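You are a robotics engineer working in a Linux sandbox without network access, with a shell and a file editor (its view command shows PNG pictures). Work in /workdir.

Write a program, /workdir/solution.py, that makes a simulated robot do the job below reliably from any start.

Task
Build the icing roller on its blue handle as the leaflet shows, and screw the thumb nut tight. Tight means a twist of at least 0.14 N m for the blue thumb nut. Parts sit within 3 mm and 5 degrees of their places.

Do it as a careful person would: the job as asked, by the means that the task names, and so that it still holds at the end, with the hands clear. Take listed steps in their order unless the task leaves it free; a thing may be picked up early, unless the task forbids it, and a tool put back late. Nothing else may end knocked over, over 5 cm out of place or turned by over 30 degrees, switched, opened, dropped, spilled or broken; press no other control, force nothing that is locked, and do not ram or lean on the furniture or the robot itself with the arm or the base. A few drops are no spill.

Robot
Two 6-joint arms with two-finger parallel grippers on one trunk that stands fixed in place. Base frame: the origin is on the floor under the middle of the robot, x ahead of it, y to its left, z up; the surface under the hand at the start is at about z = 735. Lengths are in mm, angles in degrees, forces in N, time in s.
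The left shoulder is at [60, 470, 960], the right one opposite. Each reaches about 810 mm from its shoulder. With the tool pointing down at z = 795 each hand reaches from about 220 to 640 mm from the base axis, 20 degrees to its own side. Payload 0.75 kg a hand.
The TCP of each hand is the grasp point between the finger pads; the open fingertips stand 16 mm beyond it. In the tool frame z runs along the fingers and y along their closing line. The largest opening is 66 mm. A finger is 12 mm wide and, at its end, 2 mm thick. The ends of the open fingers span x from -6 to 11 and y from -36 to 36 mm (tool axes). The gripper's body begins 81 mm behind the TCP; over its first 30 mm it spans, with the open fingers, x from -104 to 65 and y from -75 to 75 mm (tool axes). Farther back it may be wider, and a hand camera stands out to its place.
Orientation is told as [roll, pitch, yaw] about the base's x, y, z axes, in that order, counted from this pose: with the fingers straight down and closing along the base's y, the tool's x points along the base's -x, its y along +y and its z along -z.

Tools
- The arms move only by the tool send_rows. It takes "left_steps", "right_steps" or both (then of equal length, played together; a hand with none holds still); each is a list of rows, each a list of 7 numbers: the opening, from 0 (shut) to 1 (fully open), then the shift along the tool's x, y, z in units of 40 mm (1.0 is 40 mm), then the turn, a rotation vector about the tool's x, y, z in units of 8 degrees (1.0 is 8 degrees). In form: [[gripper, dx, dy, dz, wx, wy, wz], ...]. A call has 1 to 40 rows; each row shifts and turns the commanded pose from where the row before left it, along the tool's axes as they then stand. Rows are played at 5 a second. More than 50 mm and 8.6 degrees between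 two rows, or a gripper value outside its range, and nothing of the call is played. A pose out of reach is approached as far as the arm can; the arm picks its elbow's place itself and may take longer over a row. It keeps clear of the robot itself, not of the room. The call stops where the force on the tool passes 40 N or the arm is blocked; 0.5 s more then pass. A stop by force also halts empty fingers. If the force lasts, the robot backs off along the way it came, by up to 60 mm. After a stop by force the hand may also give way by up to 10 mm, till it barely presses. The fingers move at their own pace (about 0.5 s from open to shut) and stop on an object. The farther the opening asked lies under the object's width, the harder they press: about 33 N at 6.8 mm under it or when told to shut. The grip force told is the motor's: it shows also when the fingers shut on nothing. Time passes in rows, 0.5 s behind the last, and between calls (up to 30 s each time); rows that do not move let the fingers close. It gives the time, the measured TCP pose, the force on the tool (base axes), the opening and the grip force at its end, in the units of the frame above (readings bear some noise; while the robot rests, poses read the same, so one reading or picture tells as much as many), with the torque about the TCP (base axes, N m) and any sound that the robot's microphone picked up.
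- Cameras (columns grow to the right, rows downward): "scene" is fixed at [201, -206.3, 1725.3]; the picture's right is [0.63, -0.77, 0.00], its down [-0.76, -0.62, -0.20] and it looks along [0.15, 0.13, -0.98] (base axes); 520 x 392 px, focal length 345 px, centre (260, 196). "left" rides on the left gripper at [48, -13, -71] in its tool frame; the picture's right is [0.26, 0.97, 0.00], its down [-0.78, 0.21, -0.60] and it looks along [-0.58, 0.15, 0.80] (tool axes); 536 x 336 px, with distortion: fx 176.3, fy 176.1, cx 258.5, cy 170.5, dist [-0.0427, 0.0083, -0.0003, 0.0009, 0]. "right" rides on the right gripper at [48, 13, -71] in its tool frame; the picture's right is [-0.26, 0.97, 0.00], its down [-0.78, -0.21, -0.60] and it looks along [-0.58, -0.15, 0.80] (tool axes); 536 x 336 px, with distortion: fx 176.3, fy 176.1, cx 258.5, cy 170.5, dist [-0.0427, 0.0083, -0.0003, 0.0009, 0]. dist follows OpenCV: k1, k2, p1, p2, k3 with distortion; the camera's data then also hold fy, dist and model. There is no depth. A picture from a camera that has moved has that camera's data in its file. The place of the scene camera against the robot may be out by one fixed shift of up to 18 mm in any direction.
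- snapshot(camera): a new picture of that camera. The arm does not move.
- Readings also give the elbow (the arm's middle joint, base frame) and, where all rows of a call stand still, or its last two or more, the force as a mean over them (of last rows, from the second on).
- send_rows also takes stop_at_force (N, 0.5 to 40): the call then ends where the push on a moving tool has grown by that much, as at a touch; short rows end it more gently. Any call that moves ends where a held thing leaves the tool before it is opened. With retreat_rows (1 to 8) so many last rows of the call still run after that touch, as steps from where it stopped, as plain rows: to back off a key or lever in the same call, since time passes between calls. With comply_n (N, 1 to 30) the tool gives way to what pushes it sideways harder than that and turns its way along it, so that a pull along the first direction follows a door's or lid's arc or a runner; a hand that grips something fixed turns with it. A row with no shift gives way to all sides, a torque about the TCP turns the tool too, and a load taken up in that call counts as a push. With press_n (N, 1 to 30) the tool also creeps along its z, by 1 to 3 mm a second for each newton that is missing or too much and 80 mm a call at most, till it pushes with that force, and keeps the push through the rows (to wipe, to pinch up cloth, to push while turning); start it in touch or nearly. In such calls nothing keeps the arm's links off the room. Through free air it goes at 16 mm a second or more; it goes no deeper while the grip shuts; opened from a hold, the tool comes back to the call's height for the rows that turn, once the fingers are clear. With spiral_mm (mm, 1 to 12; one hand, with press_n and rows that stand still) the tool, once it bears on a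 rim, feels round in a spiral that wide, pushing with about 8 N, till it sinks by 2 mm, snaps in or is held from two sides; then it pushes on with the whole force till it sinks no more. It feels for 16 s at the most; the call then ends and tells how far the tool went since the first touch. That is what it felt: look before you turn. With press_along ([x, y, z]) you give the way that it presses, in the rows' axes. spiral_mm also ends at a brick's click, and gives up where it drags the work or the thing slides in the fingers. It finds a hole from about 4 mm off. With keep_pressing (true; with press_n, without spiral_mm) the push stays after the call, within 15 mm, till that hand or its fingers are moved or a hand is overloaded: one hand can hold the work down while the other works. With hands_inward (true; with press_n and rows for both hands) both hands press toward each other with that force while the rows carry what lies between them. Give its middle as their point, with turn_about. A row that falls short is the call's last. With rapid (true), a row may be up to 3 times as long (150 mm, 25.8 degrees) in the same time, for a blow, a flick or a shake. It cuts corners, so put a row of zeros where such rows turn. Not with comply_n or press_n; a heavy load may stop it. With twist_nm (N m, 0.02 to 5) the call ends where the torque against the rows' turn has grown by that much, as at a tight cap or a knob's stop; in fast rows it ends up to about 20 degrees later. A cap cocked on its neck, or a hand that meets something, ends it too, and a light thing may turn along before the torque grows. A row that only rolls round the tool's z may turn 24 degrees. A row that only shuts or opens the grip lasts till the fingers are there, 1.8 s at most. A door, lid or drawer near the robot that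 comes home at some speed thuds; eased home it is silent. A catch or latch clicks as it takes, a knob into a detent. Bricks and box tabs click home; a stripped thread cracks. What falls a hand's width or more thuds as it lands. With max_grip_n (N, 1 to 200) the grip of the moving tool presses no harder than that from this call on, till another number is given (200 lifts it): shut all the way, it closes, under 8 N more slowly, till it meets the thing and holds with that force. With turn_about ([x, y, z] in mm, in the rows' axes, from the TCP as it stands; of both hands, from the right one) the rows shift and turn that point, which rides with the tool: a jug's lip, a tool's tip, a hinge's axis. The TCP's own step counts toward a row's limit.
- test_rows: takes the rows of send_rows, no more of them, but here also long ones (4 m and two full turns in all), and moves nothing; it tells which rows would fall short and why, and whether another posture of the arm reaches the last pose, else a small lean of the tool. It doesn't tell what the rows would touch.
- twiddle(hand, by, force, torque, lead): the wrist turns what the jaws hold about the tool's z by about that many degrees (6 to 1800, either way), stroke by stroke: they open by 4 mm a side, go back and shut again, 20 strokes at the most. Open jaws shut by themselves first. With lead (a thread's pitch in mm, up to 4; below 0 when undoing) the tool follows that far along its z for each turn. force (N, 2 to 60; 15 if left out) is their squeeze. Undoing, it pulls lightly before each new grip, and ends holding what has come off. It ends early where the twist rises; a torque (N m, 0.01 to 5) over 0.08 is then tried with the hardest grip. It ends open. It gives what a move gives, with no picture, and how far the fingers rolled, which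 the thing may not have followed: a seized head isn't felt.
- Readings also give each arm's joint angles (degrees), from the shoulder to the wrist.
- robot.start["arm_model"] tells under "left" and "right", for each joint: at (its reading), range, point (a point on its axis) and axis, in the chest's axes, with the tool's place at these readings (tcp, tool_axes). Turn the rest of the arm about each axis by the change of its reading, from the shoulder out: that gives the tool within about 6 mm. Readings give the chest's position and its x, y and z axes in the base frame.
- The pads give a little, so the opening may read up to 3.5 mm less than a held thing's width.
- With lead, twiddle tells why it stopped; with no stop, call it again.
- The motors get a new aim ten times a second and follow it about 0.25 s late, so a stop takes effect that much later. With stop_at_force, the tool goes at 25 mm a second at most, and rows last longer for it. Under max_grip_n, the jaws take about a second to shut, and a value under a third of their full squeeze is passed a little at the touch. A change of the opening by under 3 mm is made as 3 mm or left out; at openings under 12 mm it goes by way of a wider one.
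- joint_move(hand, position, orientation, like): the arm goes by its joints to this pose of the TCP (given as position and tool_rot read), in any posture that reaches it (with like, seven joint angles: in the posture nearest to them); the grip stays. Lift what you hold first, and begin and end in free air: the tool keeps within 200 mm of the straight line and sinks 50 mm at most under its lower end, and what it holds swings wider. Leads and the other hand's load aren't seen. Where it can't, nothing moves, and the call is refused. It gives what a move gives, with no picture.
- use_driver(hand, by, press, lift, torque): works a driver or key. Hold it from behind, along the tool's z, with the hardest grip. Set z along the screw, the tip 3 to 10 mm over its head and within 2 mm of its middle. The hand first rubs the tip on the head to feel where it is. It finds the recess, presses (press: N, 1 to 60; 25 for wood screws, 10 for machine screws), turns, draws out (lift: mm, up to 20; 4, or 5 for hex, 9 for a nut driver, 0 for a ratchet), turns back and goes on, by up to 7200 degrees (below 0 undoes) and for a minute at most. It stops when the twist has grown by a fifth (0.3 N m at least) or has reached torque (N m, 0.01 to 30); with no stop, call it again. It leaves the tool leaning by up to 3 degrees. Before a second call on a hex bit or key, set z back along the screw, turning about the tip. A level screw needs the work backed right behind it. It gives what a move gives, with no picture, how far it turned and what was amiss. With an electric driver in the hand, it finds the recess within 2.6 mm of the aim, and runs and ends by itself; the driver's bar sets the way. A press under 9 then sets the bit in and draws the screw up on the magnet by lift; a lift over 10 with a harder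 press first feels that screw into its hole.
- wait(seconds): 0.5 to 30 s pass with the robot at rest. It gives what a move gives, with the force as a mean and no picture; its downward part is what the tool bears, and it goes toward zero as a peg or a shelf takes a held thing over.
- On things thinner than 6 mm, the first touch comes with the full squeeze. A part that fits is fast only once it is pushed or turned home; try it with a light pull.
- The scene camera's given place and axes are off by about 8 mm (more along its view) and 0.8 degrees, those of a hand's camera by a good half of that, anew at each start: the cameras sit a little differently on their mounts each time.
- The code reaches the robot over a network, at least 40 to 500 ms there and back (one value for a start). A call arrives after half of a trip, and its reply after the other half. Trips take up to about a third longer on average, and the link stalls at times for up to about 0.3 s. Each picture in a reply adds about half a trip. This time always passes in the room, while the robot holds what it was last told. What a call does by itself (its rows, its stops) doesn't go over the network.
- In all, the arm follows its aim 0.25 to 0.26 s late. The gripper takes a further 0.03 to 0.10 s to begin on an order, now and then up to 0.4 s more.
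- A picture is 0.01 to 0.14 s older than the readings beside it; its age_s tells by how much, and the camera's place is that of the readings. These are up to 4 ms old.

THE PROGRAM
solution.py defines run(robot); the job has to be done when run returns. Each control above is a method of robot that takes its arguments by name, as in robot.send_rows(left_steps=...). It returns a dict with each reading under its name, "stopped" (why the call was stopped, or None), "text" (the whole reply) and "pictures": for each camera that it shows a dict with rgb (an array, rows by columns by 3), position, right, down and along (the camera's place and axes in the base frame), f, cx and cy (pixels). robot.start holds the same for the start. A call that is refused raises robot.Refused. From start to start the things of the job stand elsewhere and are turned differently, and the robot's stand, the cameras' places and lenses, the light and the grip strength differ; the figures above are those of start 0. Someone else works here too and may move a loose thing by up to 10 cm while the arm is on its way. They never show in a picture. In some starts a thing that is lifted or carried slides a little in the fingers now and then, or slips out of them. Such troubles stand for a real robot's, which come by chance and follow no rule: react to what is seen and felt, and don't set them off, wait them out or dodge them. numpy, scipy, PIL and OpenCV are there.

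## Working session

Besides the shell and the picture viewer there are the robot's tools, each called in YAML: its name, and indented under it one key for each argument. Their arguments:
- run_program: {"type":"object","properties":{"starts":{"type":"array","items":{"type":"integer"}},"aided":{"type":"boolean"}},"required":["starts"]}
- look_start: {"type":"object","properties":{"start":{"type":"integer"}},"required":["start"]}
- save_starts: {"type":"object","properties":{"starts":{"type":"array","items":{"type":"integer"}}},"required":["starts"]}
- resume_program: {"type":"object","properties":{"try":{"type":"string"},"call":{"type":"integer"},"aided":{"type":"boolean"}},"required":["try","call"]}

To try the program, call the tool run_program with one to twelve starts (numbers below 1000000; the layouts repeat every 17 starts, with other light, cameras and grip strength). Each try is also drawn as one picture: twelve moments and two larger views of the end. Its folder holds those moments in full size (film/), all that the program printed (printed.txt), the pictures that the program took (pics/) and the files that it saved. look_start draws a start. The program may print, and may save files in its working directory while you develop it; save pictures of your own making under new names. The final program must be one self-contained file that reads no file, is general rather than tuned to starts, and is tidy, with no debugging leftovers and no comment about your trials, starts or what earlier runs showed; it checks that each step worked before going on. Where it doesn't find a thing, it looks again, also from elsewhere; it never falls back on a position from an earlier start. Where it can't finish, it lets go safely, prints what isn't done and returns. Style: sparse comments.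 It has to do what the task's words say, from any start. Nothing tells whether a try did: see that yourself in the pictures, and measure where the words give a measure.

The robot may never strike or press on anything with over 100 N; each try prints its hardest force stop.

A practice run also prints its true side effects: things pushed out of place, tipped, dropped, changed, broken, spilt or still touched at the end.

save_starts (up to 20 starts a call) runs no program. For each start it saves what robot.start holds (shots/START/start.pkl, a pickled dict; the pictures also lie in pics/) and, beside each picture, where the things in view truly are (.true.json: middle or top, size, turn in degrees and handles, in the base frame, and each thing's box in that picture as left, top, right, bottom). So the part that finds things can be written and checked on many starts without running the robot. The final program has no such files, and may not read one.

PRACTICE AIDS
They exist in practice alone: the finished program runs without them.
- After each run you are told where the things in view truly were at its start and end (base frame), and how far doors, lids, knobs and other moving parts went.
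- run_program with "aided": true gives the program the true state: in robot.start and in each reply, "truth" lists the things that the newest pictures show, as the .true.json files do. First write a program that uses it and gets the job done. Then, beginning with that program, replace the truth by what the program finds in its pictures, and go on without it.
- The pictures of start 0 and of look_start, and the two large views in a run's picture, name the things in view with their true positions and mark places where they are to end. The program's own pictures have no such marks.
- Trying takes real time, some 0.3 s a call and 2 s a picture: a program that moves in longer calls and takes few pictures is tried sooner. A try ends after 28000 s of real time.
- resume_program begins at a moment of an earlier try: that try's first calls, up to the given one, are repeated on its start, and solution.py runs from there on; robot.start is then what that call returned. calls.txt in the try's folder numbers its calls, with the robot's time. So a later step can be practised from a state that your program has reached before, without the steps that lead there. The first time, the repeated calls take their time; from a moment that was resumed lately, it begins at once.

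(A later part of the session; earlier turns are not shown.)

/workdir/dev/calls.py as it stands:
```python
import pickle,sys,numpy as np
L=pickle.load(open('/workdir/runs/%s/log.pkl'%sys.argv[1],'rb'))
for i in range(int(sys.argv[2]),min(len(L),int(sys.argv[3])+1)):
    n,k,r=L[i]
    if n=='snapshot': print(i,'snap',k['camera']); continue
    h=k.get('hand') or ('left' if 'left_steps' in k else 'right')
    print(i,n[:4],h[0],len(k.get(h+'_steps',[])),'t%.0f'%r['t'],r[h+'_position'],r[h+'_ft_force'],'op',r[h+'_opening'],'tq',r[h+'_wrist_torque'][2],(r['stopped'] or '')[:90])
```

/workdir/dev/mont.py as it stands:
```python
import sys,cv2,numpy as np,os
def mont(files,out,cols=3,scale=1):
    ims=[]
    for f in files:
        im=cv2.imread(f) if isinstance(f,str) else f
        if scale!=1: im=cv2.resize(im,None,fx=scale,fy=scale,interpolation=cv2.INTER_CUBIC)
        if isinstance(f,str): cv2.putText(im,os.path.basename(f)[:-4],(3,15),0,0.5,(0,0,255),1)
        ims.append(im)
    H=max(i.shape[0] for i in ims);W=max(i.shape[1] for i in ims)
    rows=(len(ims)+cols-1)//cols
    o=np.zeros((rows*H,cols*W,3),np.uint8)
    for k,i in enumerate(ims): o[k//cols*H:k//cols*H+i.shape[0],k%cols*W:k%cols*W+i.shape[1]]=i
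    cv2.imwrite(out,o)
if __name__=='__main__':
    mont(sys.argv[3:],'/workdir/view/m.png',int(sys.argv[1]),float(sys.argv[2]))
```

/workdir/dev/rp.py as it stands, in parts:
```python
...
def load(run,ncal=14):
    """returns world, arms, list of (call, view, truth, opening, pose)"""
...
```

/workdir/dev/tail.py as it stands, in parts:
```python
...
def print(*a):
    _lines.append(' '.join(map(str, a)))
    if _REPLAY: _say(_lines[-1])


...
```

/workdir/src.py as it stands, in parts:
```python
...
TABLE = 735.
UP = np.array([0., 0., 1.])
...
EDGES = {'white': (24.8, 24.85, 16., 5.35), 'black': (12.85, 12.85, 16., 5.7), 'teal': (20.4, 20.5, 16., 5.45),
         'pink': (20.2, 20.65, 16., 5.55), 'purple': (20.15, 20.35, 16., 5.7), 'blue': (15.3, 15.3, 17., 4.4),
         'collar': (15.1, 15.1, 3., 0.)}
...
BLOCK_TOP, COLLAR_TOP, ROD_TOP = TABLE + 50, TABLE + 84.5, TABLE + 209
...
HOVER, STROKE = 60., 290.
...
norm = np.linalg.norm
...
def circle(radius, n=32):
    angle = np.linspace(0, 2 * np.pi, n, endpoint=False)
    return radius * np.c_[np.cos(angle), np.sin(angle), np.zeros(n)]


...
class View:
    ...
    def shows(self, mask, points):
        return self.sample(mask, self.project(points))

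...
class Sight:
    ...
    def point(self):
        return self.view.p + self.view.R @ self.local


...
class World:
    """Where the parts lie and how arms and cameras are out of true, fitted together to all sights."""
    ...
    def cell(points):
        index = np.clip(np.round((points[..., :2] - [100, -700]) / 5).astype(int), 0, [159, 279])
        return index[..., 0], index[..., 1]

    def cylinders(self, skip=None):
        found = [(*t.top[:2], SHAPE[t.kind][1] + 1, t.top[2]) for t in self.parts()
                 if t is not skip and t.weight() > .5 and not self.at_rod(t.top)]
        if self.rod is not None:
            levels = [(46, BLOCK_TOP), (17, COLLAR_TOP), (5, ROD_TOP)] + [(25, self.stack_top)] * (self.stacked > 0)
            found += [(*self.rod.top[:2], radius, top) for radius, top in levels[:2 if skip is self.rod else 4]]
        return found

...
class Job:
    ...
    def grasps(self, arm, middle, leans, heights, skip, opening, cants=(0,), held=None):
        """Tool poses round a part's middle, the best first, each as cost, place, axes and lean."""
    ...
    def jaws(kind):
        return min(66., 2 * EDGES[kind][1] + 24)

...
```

```bash
cd /workdir && cat runs/014_start4/trace.txt; python dev/calls.py 014_start4 88 104; echo; cat runs/014_start5/trace.txt; python dev/calls.py 014_start5 55 70
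```

```text
  30 t  68 find_rod left [385.1 169.9 819.5] res [0.6 0.8 0.6 0.4] parts whi3 whi7 bla5 bla3 pur7 pin7 blu10 tea9 ora7
  37 t  83 pick white left [553.4  24.5] True held [ 5.2 -0.  16.4] lean -28.0 op 48.1
  46 t  95 line_up (0, 0) held [ 1.5  0.5 15. ] lean -27.0 op 47.5 [-0.9 -1.1  5.7] true off [-3. -1.  6.]
  59 t 114 on_stack white True
  70 t 131 pick pink left [500.7 231.2] True held [ 0.4  0.  10.8] lean 0.1 op 42.8
  83 t 147 line_up (0, 0) held [ 0.4  0.2 11.4] lean 0.1 op 41.8 [ 0.1 -0.6  5.6] true off [-1. -1.  6.]
  96 t 166 on_stack pink True
  [call 98 send_rows] stopped in row 3 (right hand): the force on the tool passed its limit at 40 N (the readings are from after the stop); the commanded pose is now the measured one
  [call 100 send_rows] stopped in row 3 (right hand): the force on the tool passed its limit at 40 N (the readings are from after the stop); the commanded pose is now the measured one
  [call 102 send_rows] stopped in row 3 (right hand): the force on the tool passed its limit at 40 N (the readings are from after the stop); the commanded pose is now the measured one
Not done (the right arm is blocked on its way): black part not mounted, teal part not mounted, black part not mounted, purple part not mounted, white part not mounted, blue part not mounted, thumb nut not tightened.
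88 send l 4 t154 [382.3, 170.9, 946.9] [2.4, -3.4, -1.5] op 41.8 tq 0.02 
89 send l 4 t155 [382.2, 171.4, 942.9] [2.9, -2.9, 0.1] op 41.8 tq 0.01 
90 send l 5 t157 [382.3, 172.3, 935.0] [-5.3, 3.1, -3.4] op 41.8 tq -0.02 
91 send l 6 t158 [383.1, 170.7, 910.1] [-1.4, 1.4, -3.6] op 41.8 tq 0.02 
92 send l 8 t161 [381.7, 174.0, 877.6] [-6.1, 6.5, -4.5] op 41.8 tq -0.03 
93 send l 1 t162 [381.7, 174.1, 877.7] [1.2, -1.6, 1.3] op 65.8 tq -0.03 
94 send l 9 t165 [381.5, 171.7, 981.5] [10.6, -9.7, 4.5] op 65.8 tq -0.02 
95 send l 3 t166 [373.7, 178.1, 986.1] [-5.4, 2.7, -5.4] op 65.8 tq 0.01 
96 snap left
97 send l 14 t171 [298.9, 470.9, 1062.0] [-1.4, -0.3, 2.5] op 65.8 tq 0.02 
98 send r 23 t173 [328.3, -458.5, 1060.6] [9.8, 3.3, 4.6] op 50.0 tq 0.22 stopped in row 3 (right hand): the force on the tool passed its limit at 40 N (the reading
99 join r 0 t173 [328.0, -458.7, 1060.4] [1.5, -0.5, 0.2] op 50.0 tq 0.02 
100 send r 22 t174 [337.1, -453.2, 1059.9] [9.7, 3.3, 4.7] op 50.0 tq 0.08 stopped in row 3 (right hand): the force on the tool passed its limit at 40 N (the reading
101 join r 0 t175 [337.0, -453.3, 1059.9] [0.3, 0.1, -3.0] op 50.0 tq 0.05 
102 send r 21 t176 [352.2, -442.5, 1058.9] [9.5, 4.8, 3.5] op 50.0 tq 0.3 stopped in row 3 (right hand): the force on the tool passed its limit at 40 N (the reading
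103 join r 0 t177 [351.6, -443.0, 1058.7] [-2.1, -1.5, -3.5] op 50.0 tq -0.02 
104 send r 4 t179 [298.7, -469.9, 1061.6] [-2.2, -1.5, -0.6] op 50.0 tq 0.05 

  30 t  77 find_rod right [ 491.5 -150.7  819.5] res [2.3 2.1 1.1 0.4] parts whi7 whi7 bla7 bla5 pur6 pin5 blu8 tea0 tea6 ora6
  38 t  98 pick white right [407.3  15.3] True held [ 2.4 -0.  12. ] lean -3.9 op 49.0
  46 t 111 line_up (0, 0) held [ 2.3 -0.5 13.6] lean -3.8 op 48.6 [-0.4 -0.1  5. ] true off [-1.  0.  6.]
  59 t 135 on_stack white True
  68 t 158 pick pink left [557.2  91.4] True held [ 4.3 -0.  13.6] lean -12.2 op 41.0
Not done (there is no free spot for the pink part): pink part not mounted, black part not mounted, teal part not mounted, black part not mounted, purple part not mounted, white part not mounted, blue part not mounted, thumb nut not tightened.
there is no free spot for the pink part
55 send r 8 t129 [491.1, -148.0, 879.1] [-9.9, -6.5, -3.6] op 48.6 tq 0.0 
56 send r 1 t131 [491.3, -147.9, 879.6] [-5.9, -3.8, -1.7] op 65.9 tq 0.01 
57 send r 9 t133 [491.4, -149.0, 984.0] [11.7, 8.2, 4.9] op 65.9 tq 0.01 
58 send r 3 t135 [482.5, -155.6, 987.4] [10.6, 8.0, 2.1] op 65.9 tq 0.01 
59 snap right
60 send r 16 t141 [299.5, -471.1, 1061.7] [-3.3, -1.2, -3.3] op 65.9 tq 0.03 
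61 send l 22 t146 [554.6, 96.1, 813.4] [16.6, -13.4, -0.3] op 65.9 tq -0.01 
62 snap left
63 send l 7 t150 [559.5, 97.5, 759.1] [-9.6, 6.8, -0.1] op 65.9 tq -0.01 
64 send l 3 t151 [558.4, 95.8, 759.4] [6.4, -6.0, 0.3] op 65.9 tq 0.0 
65 send l 3 t153 [556.7, 96.0, 756.2] [8.7, -7.4, -0.8] op 65.9 tq 0.02 
66 snap left
67 send l 1 t155 [557.4, 95.8, 756.1] [8.7, -7.3, -0.2] op 41.0 tq -0.01 
68 send l 7 t158 [555.5, 97.0, 810.5] [-8.0, 6.6, -4.2] op 41.0 tq 0.04 
69 send l 1 t160 [555.4, 97.2, 810.7] [-4.0, 3.5, -0.1] op 56.9 tq 0.0 
70 send l 22 t165 [299.6, 471.0, 1058.5] [0.7, -1.4, 1.6] op 56.9 tq 0.06 
```

View /workdir/runs/014_start5/film.png

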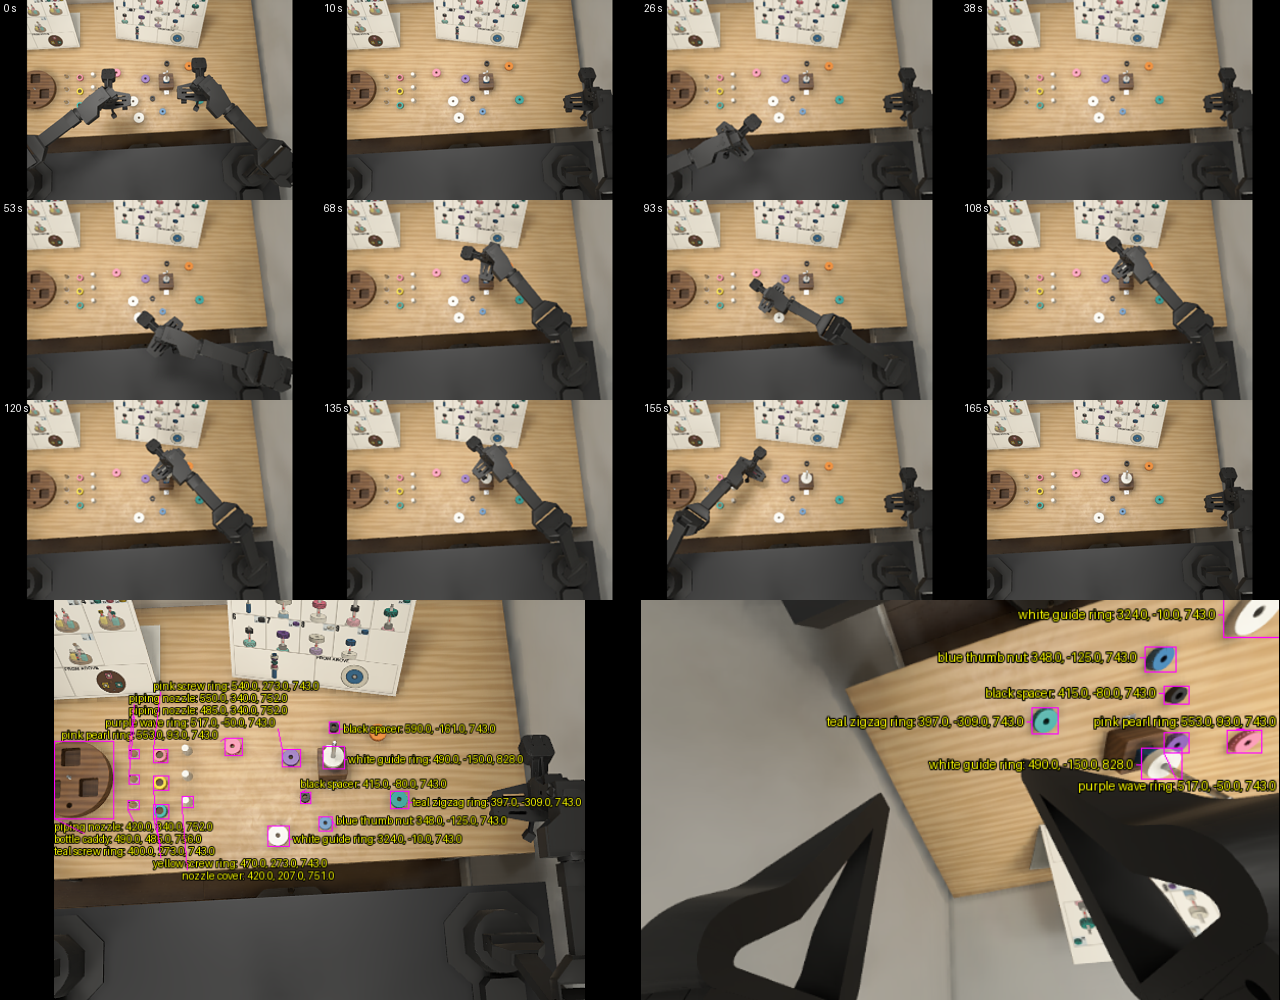

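View /workdir/runs/014_start4/film.png

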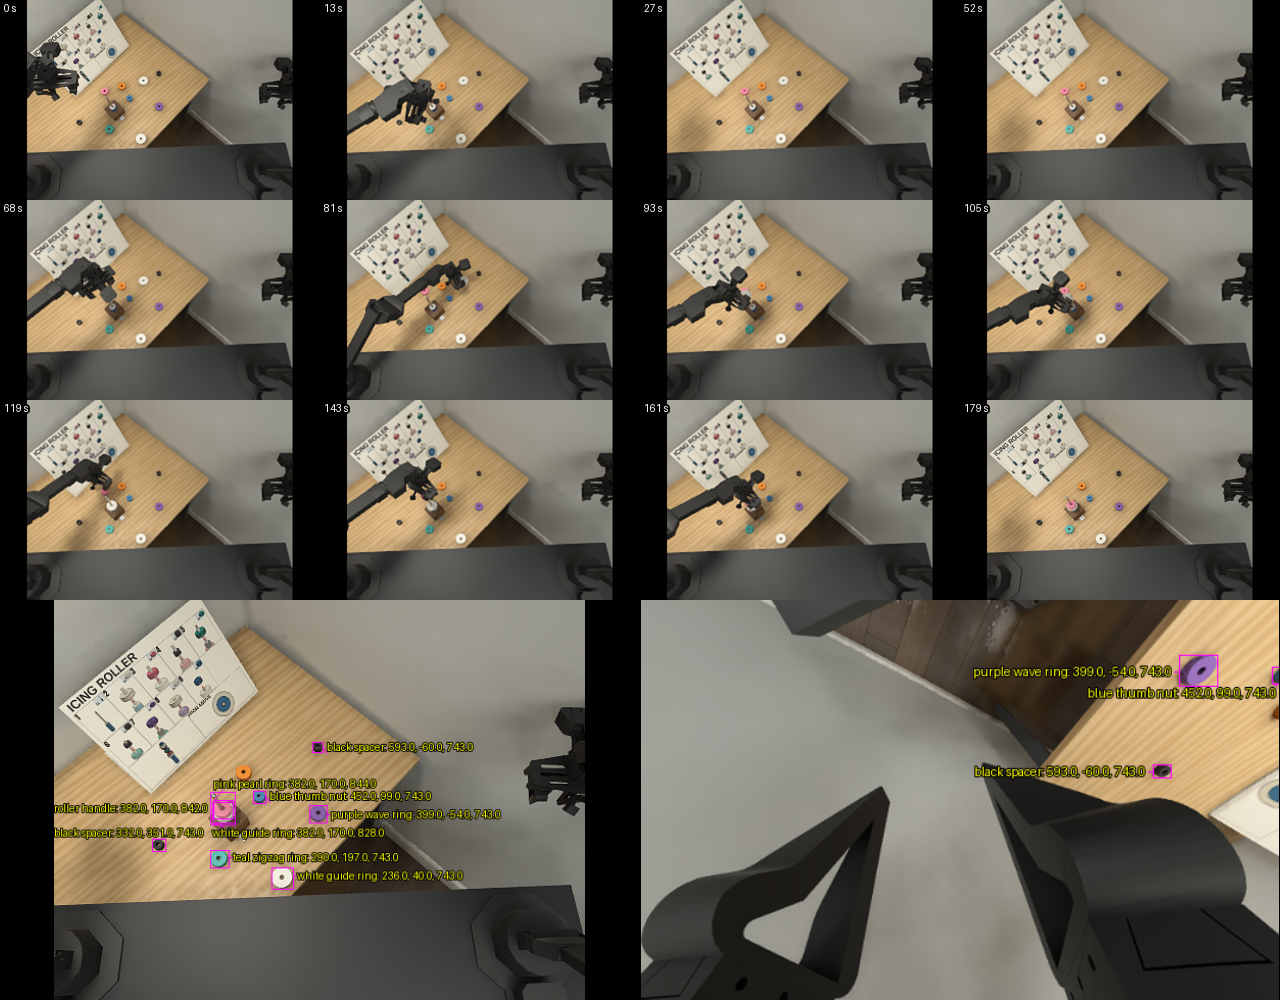

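```bash
cd /workdir && python - <<'E'
import pickle,numpy as np
np.set_printoptions(precision=2,suppress=True,linewidth=160)
L=pickle.load(open('runs/014_start4/log.pkl','rb'))
for i in (98,100,102):
    print(np.array(L[i][1]['right_steps'])[:6]); print(L[i][2]['text'][-900:])
E
cat dev/replay.py
```

```text
[[ 0.75 -0.76  0.25  0.01  0.01 -0.14 -0.29]
 [ 0.75 -0.62  0.24  0.06 -0.03 -0.17 -0.26]
 [ 0.75 -0.61  0.24  0.1  -0.02 -0.17 -0.26]
 [ 0.75 -0.61  0.26  0.15 -0.02 -0.17 -0.26]
 [ 0.75 -0.6   0.28  0.19 -0.03 -0.17 -0.26]
 [ 0.75 -0.59  0.29  0.24 -0.03 -0.17 -0.26]]
062.0]
left_tool_rot: [0.0, -0.2, -0.2]
left_ft_force: [0.6, -1.3, 1.7]
left_wrist_torque: [0.06, 0.3, 0.01]
left_opening: 65.8
left_grasp_force: 0.0
left_joint angles: [-0.2, -22.9, 0.0, 112.5, 0.0, 90.3, -0.5]
left_elbow: [-2.0, 470.0, 1259.8]
right_position: [328.3, -458.5, 1060.6]
right_tool_rot: [0.0, -1.1, 3.0]
right_ft_force: [9.8, 3.3, 4.6]
right_wrist_torque: [-0.23, -0.69, 0.22]
right_opening: 50.0
right_grasp_force: 0.0
right_joint angles: [2.4, -17.8, 0.0, 108.5, 0.0, 88.3, -0.7]
right_elbow: [24.7, -471.0, 1264.1]
right joints allow a turn about the tool's z of: [170.0, -170.0]
chest position: [0.0, 0.2, 960.1]
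chest axes: [[1.0, 0.0, 0.0], [0.0, 1.0, -0.0001], [0.0, 0.0001, 1.0]]
stops so far: 1, the hardest at 40 N
stopped in row 3 (right hand): the force on the tool passed its limit at 40 N (the readings are from after the stop); the commanded pose is now the measured one
[[ 0.75 -0.76  0.25  0.13 -0.02 -0.11 -0.32]
 [ 0.75 -0.61  0.25  0.1  -0.03 -0.18 -0.26]
 [ 0.75 -0.61  0.25  0.15 -0.02 -0.18 -0.26]
 [ 0.75 -0.6   0.27  0.19 -0.02 -0.18 -0.26]
 [ 0.75 -0.59  0.28  0.24 -0.03 -0.18 -0.26]
 [ 0.75 -0.57  0.3   0.28 -0.03 -0.18 -0.25]]
eft_tool_rot: [0.0, -0.2, -0.2]
left_ft_force: [1.2, 0.0, 1.4]
left_wrist_torque: [0.06, 0.27, -0.01]
left_opening: 65.8
left_grasp_force: 0.1
left_joint angles: [-0.2, -22.9, 0.0, 112.5, 0.0, 90.2, -0.5]
left_elbow: [-2.0, 470.0, 1259.8]
right_position: [337.1, -453.2, 1059.9]
right_tool_rot: [0.0, -1.7, 4.3]
right_ft_force: [9.7, 3.3, 4.7]
right_wrist_torque: [-0.08, -0.56, 0.08]
right_opening: 50.0
right_grasp_force: 0.1
right_joint angles: [3.5, -16.5, 0.0, 107.4, 0.1, 87.4, -0.9]
right_elbow: [31.7, -472.0, 1265.1]
right joints allow a turn about the tool's z of: [170.0, -170.0]
chest position: [0.0, 0.2, 960.1]
chest axes: [[1.0, 0.0, 0.0001], [0.0, 1.0, -0.0001], [-0.0001, 0.0001, 1.0]]
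stops so far: 2, the hardest at 40 N
stopped in row 3 (right hand): the force on the tool passed its limit at 40 N (the readings are from after the stop); the commanded pose is now the measured one
[[ 0.75 -0.78  0.26  0.15 -0.03 -0.12 -0.32]
 [ 0.75 -0.63  0.26  0.13 -0.03 -0.18 -0.26]
 [ 0.75 -0.62  0.26  0.18 -0.02 -0.18 -0.26]
 [ 0.75 -0.61  0.28  0.22 -0.03 -0.18 -0.26]
 [ 0.75 -0.6   0.29  0.27 -0.03 -0.18 -0.26]
 [ 0.75 -0.58  0.31  0.31 -0.03 -0.18 -0.26]]
eft_tool_rot: [0.0, -0.2, -0.2]
left_ft_force: [-0.3, -0.7, 1.5]
left_wrist_torque: [0.04, 0.27, 0.02]
left_opening: 65.8
left_grasp_force: 0.0
left_joint angles: [-0.2, -22.9, 0.0, 112.5, 0.0, 90.2, -0.5]
left_elbow: [-2.0, 470.0, 1259.8]
right_position: [352.2, -442.5, 1058.9]
right_tool_rot: [0.4, -2.2, 7.1]
right_ft_force: [9.5, 4.8, 3.5]
right_wrist_torque: [-0.24, -0.75, 0.3]
right_opening: 50.0
right_grasp_force: 0.0
right_joint angles: [5.1, -13.8, 0.0, 105.2, 0.4, 86.5, -2.1]
right_elbow: [45.9, -470.9, 1266.0]
right joints allow a turn about the tool's z of: [170.0, -170.0]
chest position: [0.0, 0.2, 960.1]
chest axes: [[1.0, 0.0001, 0.0], [-0.0001, 1.0, -0.0001], [0.0, 0.0001, 1.0]]
stops so far: 3, the hardest at 40 N
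stopped in row 3 (right hand): the force on the tool passed its limit at 40 N (the readings are from after the stop); the commanded pose is now the measured one
# python dev/replay.py RUN [prog|-] [patch] : re-executes a program against the logged replies
import sys
run=sys.argv[1]; code=open(sys.argv[2] if len(sys.argv)>2 and sys.argv[2]!='-' else f'/workdir/runs/{run}/solution.py').read()
class R:
    class Refused(Exception): pass
G={'__name__':'sol'}; exec(compile(code,'sol','exec'),G); G['RESUME']=(run,10**6); G['_REPLAY']=True
if len(sys.argv)>3: exec(open(sys.argv[3]).read(),G)
G['run'](R())
```

```bash
cd /workdir && cat > /tmp/p.py <<'E'
_pd=Job.put_down
def put_down(self, arm):
    world, load = self.world, arm.load
    spots = np.mgrid[260:521:20., -300:301:20., 0:1].reshape(3, -1).T + UP * (TABLE + EDGES[load.kind][2] / 2)
    room = 5 * cv2.distanceTransform(world.bare.astype(np.uint8), cv2.DIST_L2, 5)[world.cell(spots)]
    r0=room.copy()
    for x, y, radius, top in world.cylinders():
        room = np.minimum(room, norm(spots[:, :2] - [x, y], axis=1) - radius - .25 * (top - TABLE))
    cv2.imwrite('/workdir/view/bare.png',cv2.resize(np.dstack([world.bare*255,255-world.unknown.clip(0,255),world.bare*255]).astype(np.uint8)[::-1,::-1],None,fx=4,fy=4,interpolation=0))
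    for i in np.argsort(-np.minimum(room, 60) + .05 * norm(spots - [340, 0, TABLE], axis=1))[:60:4]:
        here = self.grasps(arm, spots[i], [load.lean], [3, HOVER], None, self.jaws(load.kind), held=load.middle)
        again = self.grasps(self.builder, spots[i], [0], [0, HOVER], None, self.jaws(load.kind))
        print(spots[i],r0[i],room[i],len(here),len(again))
    raise SystemExit
Job.put_down=put_down
E
OMP_NUM_THREADS=1 python dev/replay.py 014_start5 - /tmp/p.py
```

```text
  30 t  77 find_rod right [ 491.5 -150.7  819.5] res [2.3 2.1 1.1 0.4] parts whi7 whi7 bla7 bla5 pur6 pin5 blu8 tea0 tea6 ora6
  38 t  98 pick white right [407.3  15.3] True held [ 2.4 -0.  12. ] lean -3.9 op 49.0
  46 t 111 line_up (0, 0) held [ 2.3 -0.5 13.6] lean -3.8 op 48.6 [-0.4 -0.1  5. ] true off [-1.  0.  6.]
  59 t 135 on_stack white True
  68 t 158 pick pink left [557.2  91.4] True held [ 4.3 -0.  13.6] lean -12.2 op 41.0
[340.  80. 743.] 71.968994 61.056857719874486 32 0
[360. 100. 743.] 76.89149 76.89148712158203 32 0
[340. 120. 743.] 90.0 90.0 32 0
[420. 100. 743.] 67.95349 67.9534912109375 32 0
[320. 140. 743.] 70.0 70.0 32 0
[380. 140. 743.] 75.922485 75.9224853515625 32 0
[460. 100. 743.] 75.0 75.0 32 0
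[360. 160. 743.] 73.98449 73.98448944091797 32 0
[340. 180. 743.] 80.90699 80.90699005126953 32 0
[480. 140. 743.] 67.95349 67.9534912109375 33 0
[ 380. -200.  743.] 65.90699 60.610037096447385 0 32
[ 360. -220.  743.] 75.90699 71.45265950517364 0 33
[ 340. -240.  743.] 69.99999 64.57723775886271 0 33
[500.  40. 743.] 55.999992 55.99999237060547 11 0
[360. 200. 743.] 56.968994 56.968994140625 32 0
```

```bash
cd /workdir && for s in 6 12 1 2; do echo == $s; grep -v "on_stack.*True" runs/014_start$s/trace.txt | cut -c1-150; done
```

```text
== 6
  45 t 126 find_rod right [ 393.9 -147.1  819.5] res [0.6 0.8 0.5 0.8] parts whi10 whi14 bla5 bla6 pur7 pin7 blu7 tea7 tea1 ora9 pin0
  56 t 151 pick white right [489.3 -72.9] True held [ 3.   0.  14.8] lean -8.1 op 47.6
  58 t 154 line_up (0, 0) held [ 2.6 -0.1 22. ] lean -12.9 op 47.6 None true off [ 1. -1. 13.]
  65 t 168 put_down [400. -20. 743.]
  67 t 173 on_stack white False
  76 t 194 pick white right [ 356.  -274.4] True held [ 1.7 -0.  11.2] lean 0.0 op 48.9
  80 t 201 line_up (0, 0) held [ 0.5  0.1 11.1] lean 0.1 op 48.9 [-0.1  0.6  5. ] true off [0. 0. 5.]
 103 t 246 pick pink right [506.5  32.2] True held [ 4.9 -0.  15.3] lean -24.1 op 42.9
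 112 t 260 line_up (0, 0) held [ 2.4 -0.3 17.3] lean -24.1 op 42.1 [ 0.5 -0.3  4.1] true off [-1. -2.  5.]
 132 t 301 pick black right [276.1  92.3] True held [ 2.6  0.  14.1] lean -4.2 op 24.7
 139 t 312 line_up (0, 0) held [ 2.6 -0.2 13.6] lean -4.2 op 24.7 [0.1 0.5 5.6] true off [0. 0. 6.]
 158 t 350 pick teal right [ 296.8 -388.8] True held [ 2.   0.  12.4] lean 0.1 op 42.4
 167 t 365 line_up (0, 0) held [ 1.2 -0.  13.1] lean 2.4 op 42.4 [-0.9 -0.6  5.8] true off [-1. -1.  7.]
 187 t 405 pick black right [297.3 -54.8] True held [ 2.4  0.  13.4] lean 0.1 op 25.0
 196 t 420 line_up (0, 0) held [ 2.  -0.2 13.3] lean 0.1 op 25.0 [ 0.5 -0.2  6.4] true off [ 0. -1.  6.]
 218 t 461 pick purple right [ 280.3 -251. ] True held [ 2.4  0.  11.2] lean -0.3 op 42.9
 223 t 469 line_up (0, 0) held [ 1.3 -0.1 11.1] lean -0.3 op 42.9 [ 0.2 -0.6  5.5] true off [ 0. -1.  5.]
 242 t 505 pick white right [400.8 -21.5] True held [ 1.7  0.  11.3] lean -0.0 op 47.6
 247 t 514 line_up (0, 0) held [ 0.9  0.  11.1] lean 0.0 op 47.6 [-0.2 -0.4  5.2] true off [0. 0. 5.]
 266 t 549 pick blue right [ 396.  -345.7] True held [ 1.3 -0.  13.1] lean -0.1 op 29.4
 275 t 565 line_up (0, 0) held [ 1.3 -0.1 12.8] lean -0.1 op 28.6 [ 0.1 -0.2  6.6] true off [0. 0. 7.]
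 288 t 599 nut_height 949.3 tq -0.02 q6 -146
 298 t 622 nut_height 948.0 tq -0.01 q6 -145
 304 t 639 nut_height 946.9 tq -0.04 q6 -145
 311 t 657 nut_height 945.7 tq -0.04 q6 -145
 317 t 673 nut_height 945.0 tq -0.06 q6 -145
 325 t 692 nut_height 943.8 tq 0.02 q6 -144
 335 t 724 nut_height 943.2 tq -0.04 q6 -145
 344 t 749 nut_height 942.2 tq -0.01 q6 57
The roller is built; the thumb nut bore 0.30 N m.
== 12
  30 t  70 find_rod right [ 390.6 -150.   819.5] res [0.8 0.7 0.4 1.2] parts whi5 whi8 bla6 pin5 pur8 blu7 tea1 tea6 ora6 whi0 bla7
  37 t  85 pick white right [462.   22.1] True held [ 3.7 -0.  14.9] lean -12.1 op 48.8
  46 t  98 line_up (0, 0) held [ 2.1  0.1 13.8] lean -12.0 op 48.8 [-1.1 -0.8  4.3] true off [-1. -1.  4.]
  65 t 132 pick pink right [229.5 -17.8] True held [ 0.8  0.  12.1] lean -4.1 op 42.9
  69 t 140 line_up (0, 0) held [-0.2  0.1 13.6] lean -4.1 op 42.9 [-0.1  0.4  5.2] true off [0. 0. 5.]
  90 t 177 pick black right [ 314.4 -142.9] True held [ 4.2  0.  14.5] lean -28.3 op 24.6
  97 t 189 line_up (0, 0) held [ 3.4 -0.2 15.5] lean -28.3 op 24.6 [-0.1 -0.7  4.9] true off [-1. -2.  5.]
 121 t 229 pick teal right [ 457.3 -372.9] True held [ 0.8 -0.  12.3] lean 0.3 op 42.9
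 126 t 236 line_up (0, 0) held [-0.3  0.2 13.4] lean 0.3 op 42.9 [0.4 0.1 5.5] true off [0. 0. 6.]
 145 t 268 pick black right [423.1 -75. ] True held [ 1.8  0.  12.6] lean 11.9 op 24.6
 154 t 280 line_up (0, 0) held [ 1.6 -0.1 12.7] lean 11.9 op 24.6 [0.8 0.1 7.2] true off [1. 0. 7.]
 174 t 318 pick purple right [ 381.8 -239.9] True held [ 1.6 -0.  11.5] lean 4.0 op 42.5
 180 t 330 line_up (0, 0) held [ 2.  -0.1 11.3] lean 4.0 op 42.5 [0.5 0.2 5.3] true off [1. 0. 5.]
 200 t 363 pick white right [ 336.  -401.3] True held [ 2.7  0.  12.1] lean -0.1 op 48.8
 207 t 374 line_up (0, 0) held [ 2.5 -0.1 12. ] lean -0.1 op 48.8 [-0.4 -0.2  5.4] true off [0. 0. 6.]
 225 t 403 pick blue right [302.4 -17.5] True held [ 2.  -0.  14.4] lean -0.0 op 29.6
 230 t 413 line_up (0, 0) held [ 1.5 -0.1 13.8] lean 0.0 op 29.6 [-0.1 -0.1  5. ] true off [0. 0. 6.]
 243 t 443 nut_height 948.5 tq 0.01 q6 -145
 252 t 463 nut_height 948.2 tq -0.02 q6 -145
 259 t 480 nut_height 946.9 tq -0.03 q6 -144
 269 t 500 nut_height 945.8 tq -0.04 q6 -145
 275 t 515 nut_height 945.1 tq -0.01 q6 -145
 282 t 533 nut_height 944.2 tq -0.03 q6 -144
 290 t 559 nut_height 942.9 tq -0.05 q6 -144
 302 t 582 nut_height 941.8 tq -0.03 q6 -16
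The roller is built; the thumb nut bore 0.30 N m.
== 1
  45 t 107 find_rod right [ 391.5 -145.7  819.5] res [0.2 0.5 0.2 0.6] parts whi9 whi11 bla9 bla7 pur10 pin10 blu9 tea6 ora9 tea0
  56 t 130 pick white left [535.7 117.8] True held [ 1.8 -0.  12.1] lean -0.1 op 47.3
  64 t 141 put_down [280.  60. 743.]
  72 t 159 pick white right [ 308.2 -226.8] True held [ 1.1  0.  11.1] lean 0.2 op 48.2
  79 t 169 line_up (0, 0) held [ 0.6  0.4 11.2] lean 0.2 op 48.2 [0.1 0.3 4.6] true off [0. 0. 5.]
 100 t 201 pick pink right [ 549.1 -110.8] True held [ 2.7 -0.  15.5] lean -8.0 op 42.0
 107 t 209 line_up (0, 0) held [ 1.6  0.1 15.2] lean -7.9 op 42.0 [-0.3  0.6  5.1] true off [-1. -1.  5.]
 127 t 241 pick black right [ 367.  -250.4] True held [ 2. -0. 12.] lean -4.2 op 24.6
 133 t 249 line_up (0, 0) held [ 1.6  0.3 12.1] lean -4.2 op 24.6 [-0.1 -0.3  4.6] true off [0. 0. 5.]
 154 t 281 pick teal right [ 293.  -455.6] True held [ 1.8  0.  13.2] lean 3.8 op 41.7
 162 t 293 line_up (0, 0) held [ 1.2  0.5 13.7] lean 3.8 op 41.6 [0.3 0.  5.8] true off [0. 0. 6.]
 184 t 326 pick black right [ 540.9 -192.7] True held [ 1.1  0.  12.3] lean 0.1 op 24.8
 193 t 338 line_up (0, 0) held [ 0.6  0.2 12.5] lean 0.1 op 24.8 [-0.5  0.5  5.5] true off [-1.  0.  6.]
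 214 t 369 pick purple right [472.6 -57.5] True held [ 0.3  0.  11.9] lean -7.9 op 41.0
 221 t 378 line_up (0, 0) held [ 0.1  0.2 12. ] lean -7.9 op 41.0 [0.1 0.4 4.9] true off [0. 0. 5.]
 240 t 406 pick white right [279.8  59.4] True held [ 1.9 -0.  12.1] lean 0.1 op 48.6
 248 t 417 line_up (0, 0) held [ 0.4  0.3 12.4] lean 0.1 op 48.6 [0.3 0.1 4.7] true off [1. 0. 5.]
 266 t 443 pick blue right [ 382.7 -369.3] True held [ 2.1  0.  12. ] lean 0.1 op 29.0
 275 t 457 line_up (0, 0) held [ 1.9  0.5 11.6] lean 0.1 op 29.0 [1.4 0.6 6.5] true off [1. 1. 6.]
 288 t 486 nut_height 948.7 tq 0.01 q6 -146
 295 t 503 nut_height 947.6 tq -0.01 q6 -144
 303 t 521 nut_height 946.9 tq -0.02 q6 -145
 309 t 535 nut_height 945.7 tq -0.06 q6 -145
 317 t 552 nut_height 944.7 tq -0.05 q6 -145
 324 t 577 nut_height 943.9 tq -0.02 q6 -145
 331 t 600 nut_height 942.8 tq -0.03 q6 -145
 341 t 620 nut_height 942.0 tq 0.03 q6 1
The roller is built; the thumb nut bore 0.36 N m.
== 2
  64 t 162 find_rod right [ 391.9 -148.6  819.5] res [1.4 0.8 1.  0.5] parts whi18 bla14 pur14 pin14 blu11 tea10 ora10 whi13 bla7 whi0
  70 t 177 pick white right [290.6 128.4] True held [ 3.5 -0.  15.4] lean -16.0 op 49.0
  75 t 185 line_up (0, 0) held [ 2.1  0.1 16. ] lean -16.0 op 49.0 [0.1 0.3 4.8] true off [0. 0. 5.]
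  95 t 219 pick pink right [464.7  87.5] True held [ 4.4 -0.  15.2] lean -32.4 op 41.7
 101 t 229 line_up (0, 0) held [ 2.7  0.1 16.8] lean -32.4 op 41.7 [-0.6  0.   5. ] true off [-2. -1.  5.]
 122 t 266 pick black right [522.6 -20.4] True held [ 1.3  0.  14.5] lean -24.1 op 24.5
 129 t 277 line_up (0, 0) held [ 0.2 -0.  15.1] lean -24.1 op 24.3 [-0.1 -0.8  5.4] true off [-2. -2.  6.]
 150 t 313 pick teal right [ 463.7 -343.6] True held [ 0.4 -0.  10.7] lean 0.1 op 42.8
 159 t 326 line_up (0, 0) held [ 0.5  0.3 10.9] lean 0.1 op 42.8 [0.5 0.9 5.4] true off [0. 1. 6.]
 179 t 359 pick black right [ 326.2 -233.6] True held [ 1.4 -0.  11.5] lean 0.1 op 24.7
 187 t 370 line_up (0, 0) held [ 0.8  0.1 12. ] lean 0.1 op 24.7 [0.4 0.1 5.1] true off [0. 0. 6.]
 206 t 402 pick purple right [ 262.2 -214.7] True held [ 1.5 -0.  11.1] lean 0.1 op 41.7
 215 t 414 line_up (0, 0) held [ 1.4  0.  10.6] lean 0.1 op 41.7 [ 1.6 -0.1  6.2] true off [2. 0. 6.]
 233 t 445 pick white right [ 495.8 -155.8] True held [ 2.4 -0.  13.6] lean -0.1 op 49.0
 239 t 454 line_up (0, 0) held [ 1.7  0.2 13.4] lean -0.1 op 49.0 [0.2 0.3 5.8] true off [0. 0. 6.]
 259 t 486 pick blue right [ 461.  -404.6] True held [ 2.2  0.  12.2] lean -0.3 op 28.6
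 264 t 497 line_up (0, 0) held [ 2.2  0.1 11.2] lean -0.2 op 28.6 [-0.3 -0.4  5.4] true off [0. 0. 5.]
 277 t 528 nut_height 949.3 tq 0.03 q6 -146
 285 t 546 nut_height 947.8 tq -0.07 q6 -145
 291 t 561 nut_height 947.2 tq -0.01 q6 -145
 297 t 577 nut_height 946.1 tq 0.00 q6 -145
 304 t 594 nut_height 944.7 tq -0.01 q6 -145
 313 t 622 nut_height 943.7 tq -0.05 q6 -145
 320 t 647 nut_height 942.6 tq -0.03 q6 -145
 335 t 676 nut_height 942.0 tq -0.02 q6 23
The roller is built; the thumb nut bore 0.43 N m.
```

```bash
cd /workdir && cat > /tmp/p.py <<'E'
_fh=World.find_handle
def fh(self):
    grid = np.mgrid[220:700:4., -500:500:4., 0:1].reshape(3, -1).T
    S=[]
    for view in self.views:
        if view.source.known:
            collar = view.shows(view.masks['white'], grid[:, None] + circle(10, 6) + COLLAR_TOP * UP)
            block = view.shows(view.walnut, grid[:, None] + circle(26, 8) + BLOCK_TOP * UP)
            table = view.shows(view.wood & ~view.walnut, grid[:, None] + circle(70, 12) + TABLE * UP)
            S.append([collar.mean(1), block.mean(1), table.mean(1)])
    S=np.array(S); sc=S.prod(1).sum(0); i=sc.argmax()
    print('handle',grid[i],'%.2f'%sc[i],[s.known for s in self.sources]); print(np.round(S[:,:,i].T*10).astype(int))
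    return _fh(self)
World.find_handle=fh
_tr=trace_ring
def trace_ring(view,kind,*a):
    r=_tr(view,kind,*a)
    if kind=='collar': print('  collar',r[0],'%.2f'%r[2])
    return r
def mount(self,k): raise SystemExit
Job.mount=mount
E
for s in 2 6 1; do OMP_NUM_THREADS=1 python dev/replay.py 014_start$s - /tmp/p.py; done
```

```text
handle [ 396. -148.    0.] 2.29 [4, 0, 1]
[[ 5 10 10  0 10]
 [ 4  8  8  6  8]
 [ 4  8 10  8 10]]
handle [ 396. -148.    0.] 6.71 [7, 2, 2]
[[ 5  3  0  8 10 10  9  0  9  4  0 10 10  8 10  9]
 [ 4  8  0  8  8  8  8  6  9  4  0  8  8  9  8  8]
 [ 4  8  0  8  8  8 10  8 10  4  0  8  8  7 10  9]]
handle [ 396. -148.    0.] 10.19 [11, 4, 3]
[[ 5  3  0  8 10 10  9  0  9  4  0 10  9  8 10  9  2  2  0  9 10 10  9  0 10]
 [ 3  8  0  8  8  8  8  6  9  4  0  8  8  9  8  8  5  8  0  7  8  8  8  6  9]
 [ 4  8  0  8  8  8 10  8 10  4  0  8  8  7 10  9  4  8  0  8  8  8 10  8 10]]
  collar [ 391.4 -148.9  818.8] 1.00
  collar [ 391.4 -148.9  818.9] 1.00
  collar [ 392.2 -148.2  818. ] 1.00
  collar [ 392.2 -148.2  818. ] 1.00
  collar [ 392.6 -148.6  817.3] 1.00
  collar [ 392.6 -148.6  817.3] 1.00
  collar [ 392.  -149.   817.5] 1.00
  collar [ 392.  -149.   817.3] 1.00
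  64 t 162 find_rod right [ 391.9 -148.6  819.5] res [1.4 0.8 1.  0.5] parts whi18 bla14 pur14 pin14 blu11 tea10 ora10 whi13 bla7 whi0
handle [ 400. -148.    0.] 4.50 [4, 2, 1]
[[ 8  0  0 10 10 10  8  5 10]
 [10  4  0  7  7  8  9  7  9]
 [10  6  0  8  8  9 10  8 10]]
handle [ 396. -144.    0.] 8.04 [7, 4, 2]
[[10  0  0 10 10  8  9  2  8 10  0 10 10 10 10  9]
 [ 8  4  0  8  7  8  8  6 10  8  0  8  8  9  8  8]
 [10  6  0  8  8 10 10  8 10 10  0  8  8  7  9  9]]
  collar [ 393.7 -146.5  817.4] 1.00
  collar [ 393.7 -146.5  817.5] 1.00
  collar [ 394.4 -146.5  816.9] 1.00
  collar [ 394.4 -146.6  816.9] 1.00
  collar [ 393.6 -147.2  818.6] 1.00
  collar [ 393.6 -147.2  818.6] 1.00
  collar [ 394.1 -147.8  816.5] 1.00
  collar [ 394.1 -147.8  816.6] 1.00
  45 t 126 find_rod right [ 393.9 -147.1  819.5] res [0.6 0.8 0.5 0.8] parts whi10 whi14 bla5 bla6 pur7 pin7 blu7 tea7 tea1 ora9 pin0
handle [ 388. -148.    0.] 4.38 [4, 2, 1]
[[10  0  0 10 10 10 10  8  8]
 [ 8  0  0  7  7  8  8  8  8]
 [10  2  0  8  8  8 10  8 10]]
handle [ 388. -144.    0.] 7.66 [6, 4, 2]
[[10  0  0 10 10  9 10  5  8 10  0 10 10  8 10 10]
 [ 8  0  0  7  7  8  8  7  8  8  0  8  8  6  8  7]
 [10  2  0  8  8 10 10  8 10  8  0  8  8  7  7  8]]
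  collar [ 391.1 -145.4  817.5] 1.00
  collar [ 391.1 -145.4  817.7] 1.00
  collar [ 391.4 -145.3  817.9] 1.00
  collar [ 391.4 -145.3  817.9] 1.00
  collar [ 391.7 -145.7  817.2] 1.00
  collar [ 391.7 -145.7  817.3] 1.00
  collar [ 391.6 -145.9  818.2] 1.00
  collar [ 391.6 -145.9  818.2] 1.00
  45 t 107 find_rod right [ 391.5 -145.7  819.5] res [0.2 0.5 0.2 0.6] parts whi9 whi11 bla9 bla7 pur10 pin10 blu9 tea6 ora9 tea0
```

```bash
cd /workdir && ls runs/014_start2/pics | head -40 | tr '\n' ' '; cat > /tmp/p.py <<'E'
_a=World.add
def add(self,view):
    k=view.source.known
    r=_a(self,view)
    print(getattr(view.source,'name','scene'),k,view.source.known,[(s.kind,s.thing is not None and len(s.thing.sights), np.round(s.point[:2]).tolist()) for s in r])
    if len(self.views)>17: raise SystemExit
    return r
World.add=add
E
OMP_NUM_THREADS=1 python dev/replay.py 014_start2 - /tmp/p.py; f=$(ls runs/014_start2/pics/*left.png | sed -n 2,7p); python dev/mont.py 3 1 $f
```

```text
000_left.json 000_left.png 000_right.json 000_right.png 000_scene.json 000_scene.png 006_scene.json 006_scene.png 008_left.json 008_left.png 011_left.json 011_left.png 014_left.json 014_left.png 017_left.json 017_left.png 021_right.json 021_right.png 024_right.json 024_right.png 027_right.json 027_right.png 029_right.json 029_right.png 030_scene.json 030_scene.png 034_left.json 034_left.png 037_left.json 037_left.png 039_left.json 039_left.png 044_right.json 044_right.png 047_right.json 047_right.png 049_right.json 049_right.png 050_scene.json 050_scene.png scene 0 1 [('white', 1, [289.0, 132.0]), ('black', 1, [330.0, -245.0]), ('rose', 1, [265.0, -235.0])]
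left 0 0 [('white', 2, [290.0, 124.0])]
left 0 0 [('white', 3, [303.0, 122.0]), ('rose', False, [477.0, 83.0]), ('teal', False, [319.0, 296.0])]
left 0 0 [('white', False, [509.0, -150.0]), ('white', 4, [295.0, 133.0]), ('black', False, [491.0, 6.0]), ('black', 2, [320.0, -192.0]), ('blue', False, [467.0, -383.0]), ('teal', False, [485.0, -348.0])]
left 0 0 [('white', 5, [293.0, 128.0]), ('rose', 2, [263.0, -233.0]), ('rose', False, [467.0, 89.0]), ('teal', False, [468.0, -338.0]), ('orange', False, [476.0, -267.0])]
right 0 1 [('white', 6, [292.0, 133.0]), ('black', 3, [330.0, -230.0]), ('rose', 1, [464.0, 83.0]), ('rose', 3, [265.0, -211.0]), ('blue', 1, [469.0, -404.0]), ('teal', 1, [470.0, -340.0]), ('orange', 1, [476.0, -265.0])]
right 1 2 [('white', 1, [498.0, -154.0]), ('black', 4, [326.0, -231.0]), ('rose', 4, [263.0, -214.0]), ('blue', 2, [460.0, -399.0]), ('teal', 2, [484.0, -367.0])]
right 2 3 [('white', 7, [289.0, 124.0]), ('black', 5, [340.0, -240.0]), ('rose', 2, [466.0, 89.0]), ('rose', 5, [265.0, -215.0]), ('blue', 3, [465.0, -406.0]), ('teal', 3, [467.0, -344.0]), ('orange', 2, [466.0, -265.0])]
right 3 4 [('white', 8, [292.0, 126.0]), ('white', 2, [498.0, -155.0]), ('black', 1, [556.0, 19.0]), ('black', 6, [329.0, -233.0]), ('rose', 3, [464.0, 82.0]), ('rose', 6, [265.0, -214.0])]
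scene 1 2 [('white', 9, [291.0, 135.0]), ('black', 7, [329.0, -243.0]), ('rose', 7, [264.0, -244.0])]
left 0 0 [('rose', False, [455.0, 293.0]), ('rose', 4, [464.0, 88.0]), ('teal', False, [288.0, 292.0])]
left 0 1 [('white', 3, [497.0, -155.0]), ('white', 10, [292.0, 128.0]), ('black', 8, [327.0, -232.0]), ('black', 2, [524.0, -20.0]), ('rose', 8, [263.0, -230.0]), ('rose', 5, [465.0, 87.0]), ('blue', 4, [457.0, -387.0]), ('blue', 1, [401.0, -168.0])]
left 1 2 [('white', 4, [499.0, -160.0]), ('white', 11, [292.0, 126.0]), ('black', 3, [522.0, -18.0]), ('rose', 9, [264.0, -240.0]), ('rose', 6, [468.0, 85.0]), ('blue', 1, [430.0, -299.0]), ('orange', 3, [473.0, -269.0])]
right 4 5 [('white', 5, [498.0, -156.0]), ('black', 9, [329.0, -233.0]), ('rose', 10, [262.0, -216.0]), ('blue', 5, [463.0, -408.0]), ('teal', 4, [466.0, -347.0]), ('orange', 4, [473.0, -270.0])]
right 5 6 [('white', 12, [291.0, 123.0]), ('white', 6, [499.0, -156.0]), ('black', 4, [551.0, -11.0]), ('rose', 7, [465.0, 86.0])]
right 6 7 [('white', 13, [290.0, 112.0]), ('white', 7, [494.0, -158.0]), ('black', 10, [328.0, -232.0]), ('rose', 8, [464.0, 85.0]), ('rose', 11, [263.0, -214.0]), ('blue', 6, [461.0, -405.0]), ('teal', 5, [466.0, -344.0]), ('orange', 5, [465.0, -271.0])]
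scene 2 3 [('white', 14, [291.0, 132.0]), ('black', 11, [328.0, -246.0]), ('rose', 12, [263.0, -238.0]), ('teal', 6, [462.0, -329.0])]
left 2 2 [('white', 15, [292.0, 127.0]), ('blue', False, [417.0, -284.0]), ('teal', False, [302.0, 259.0])]
```

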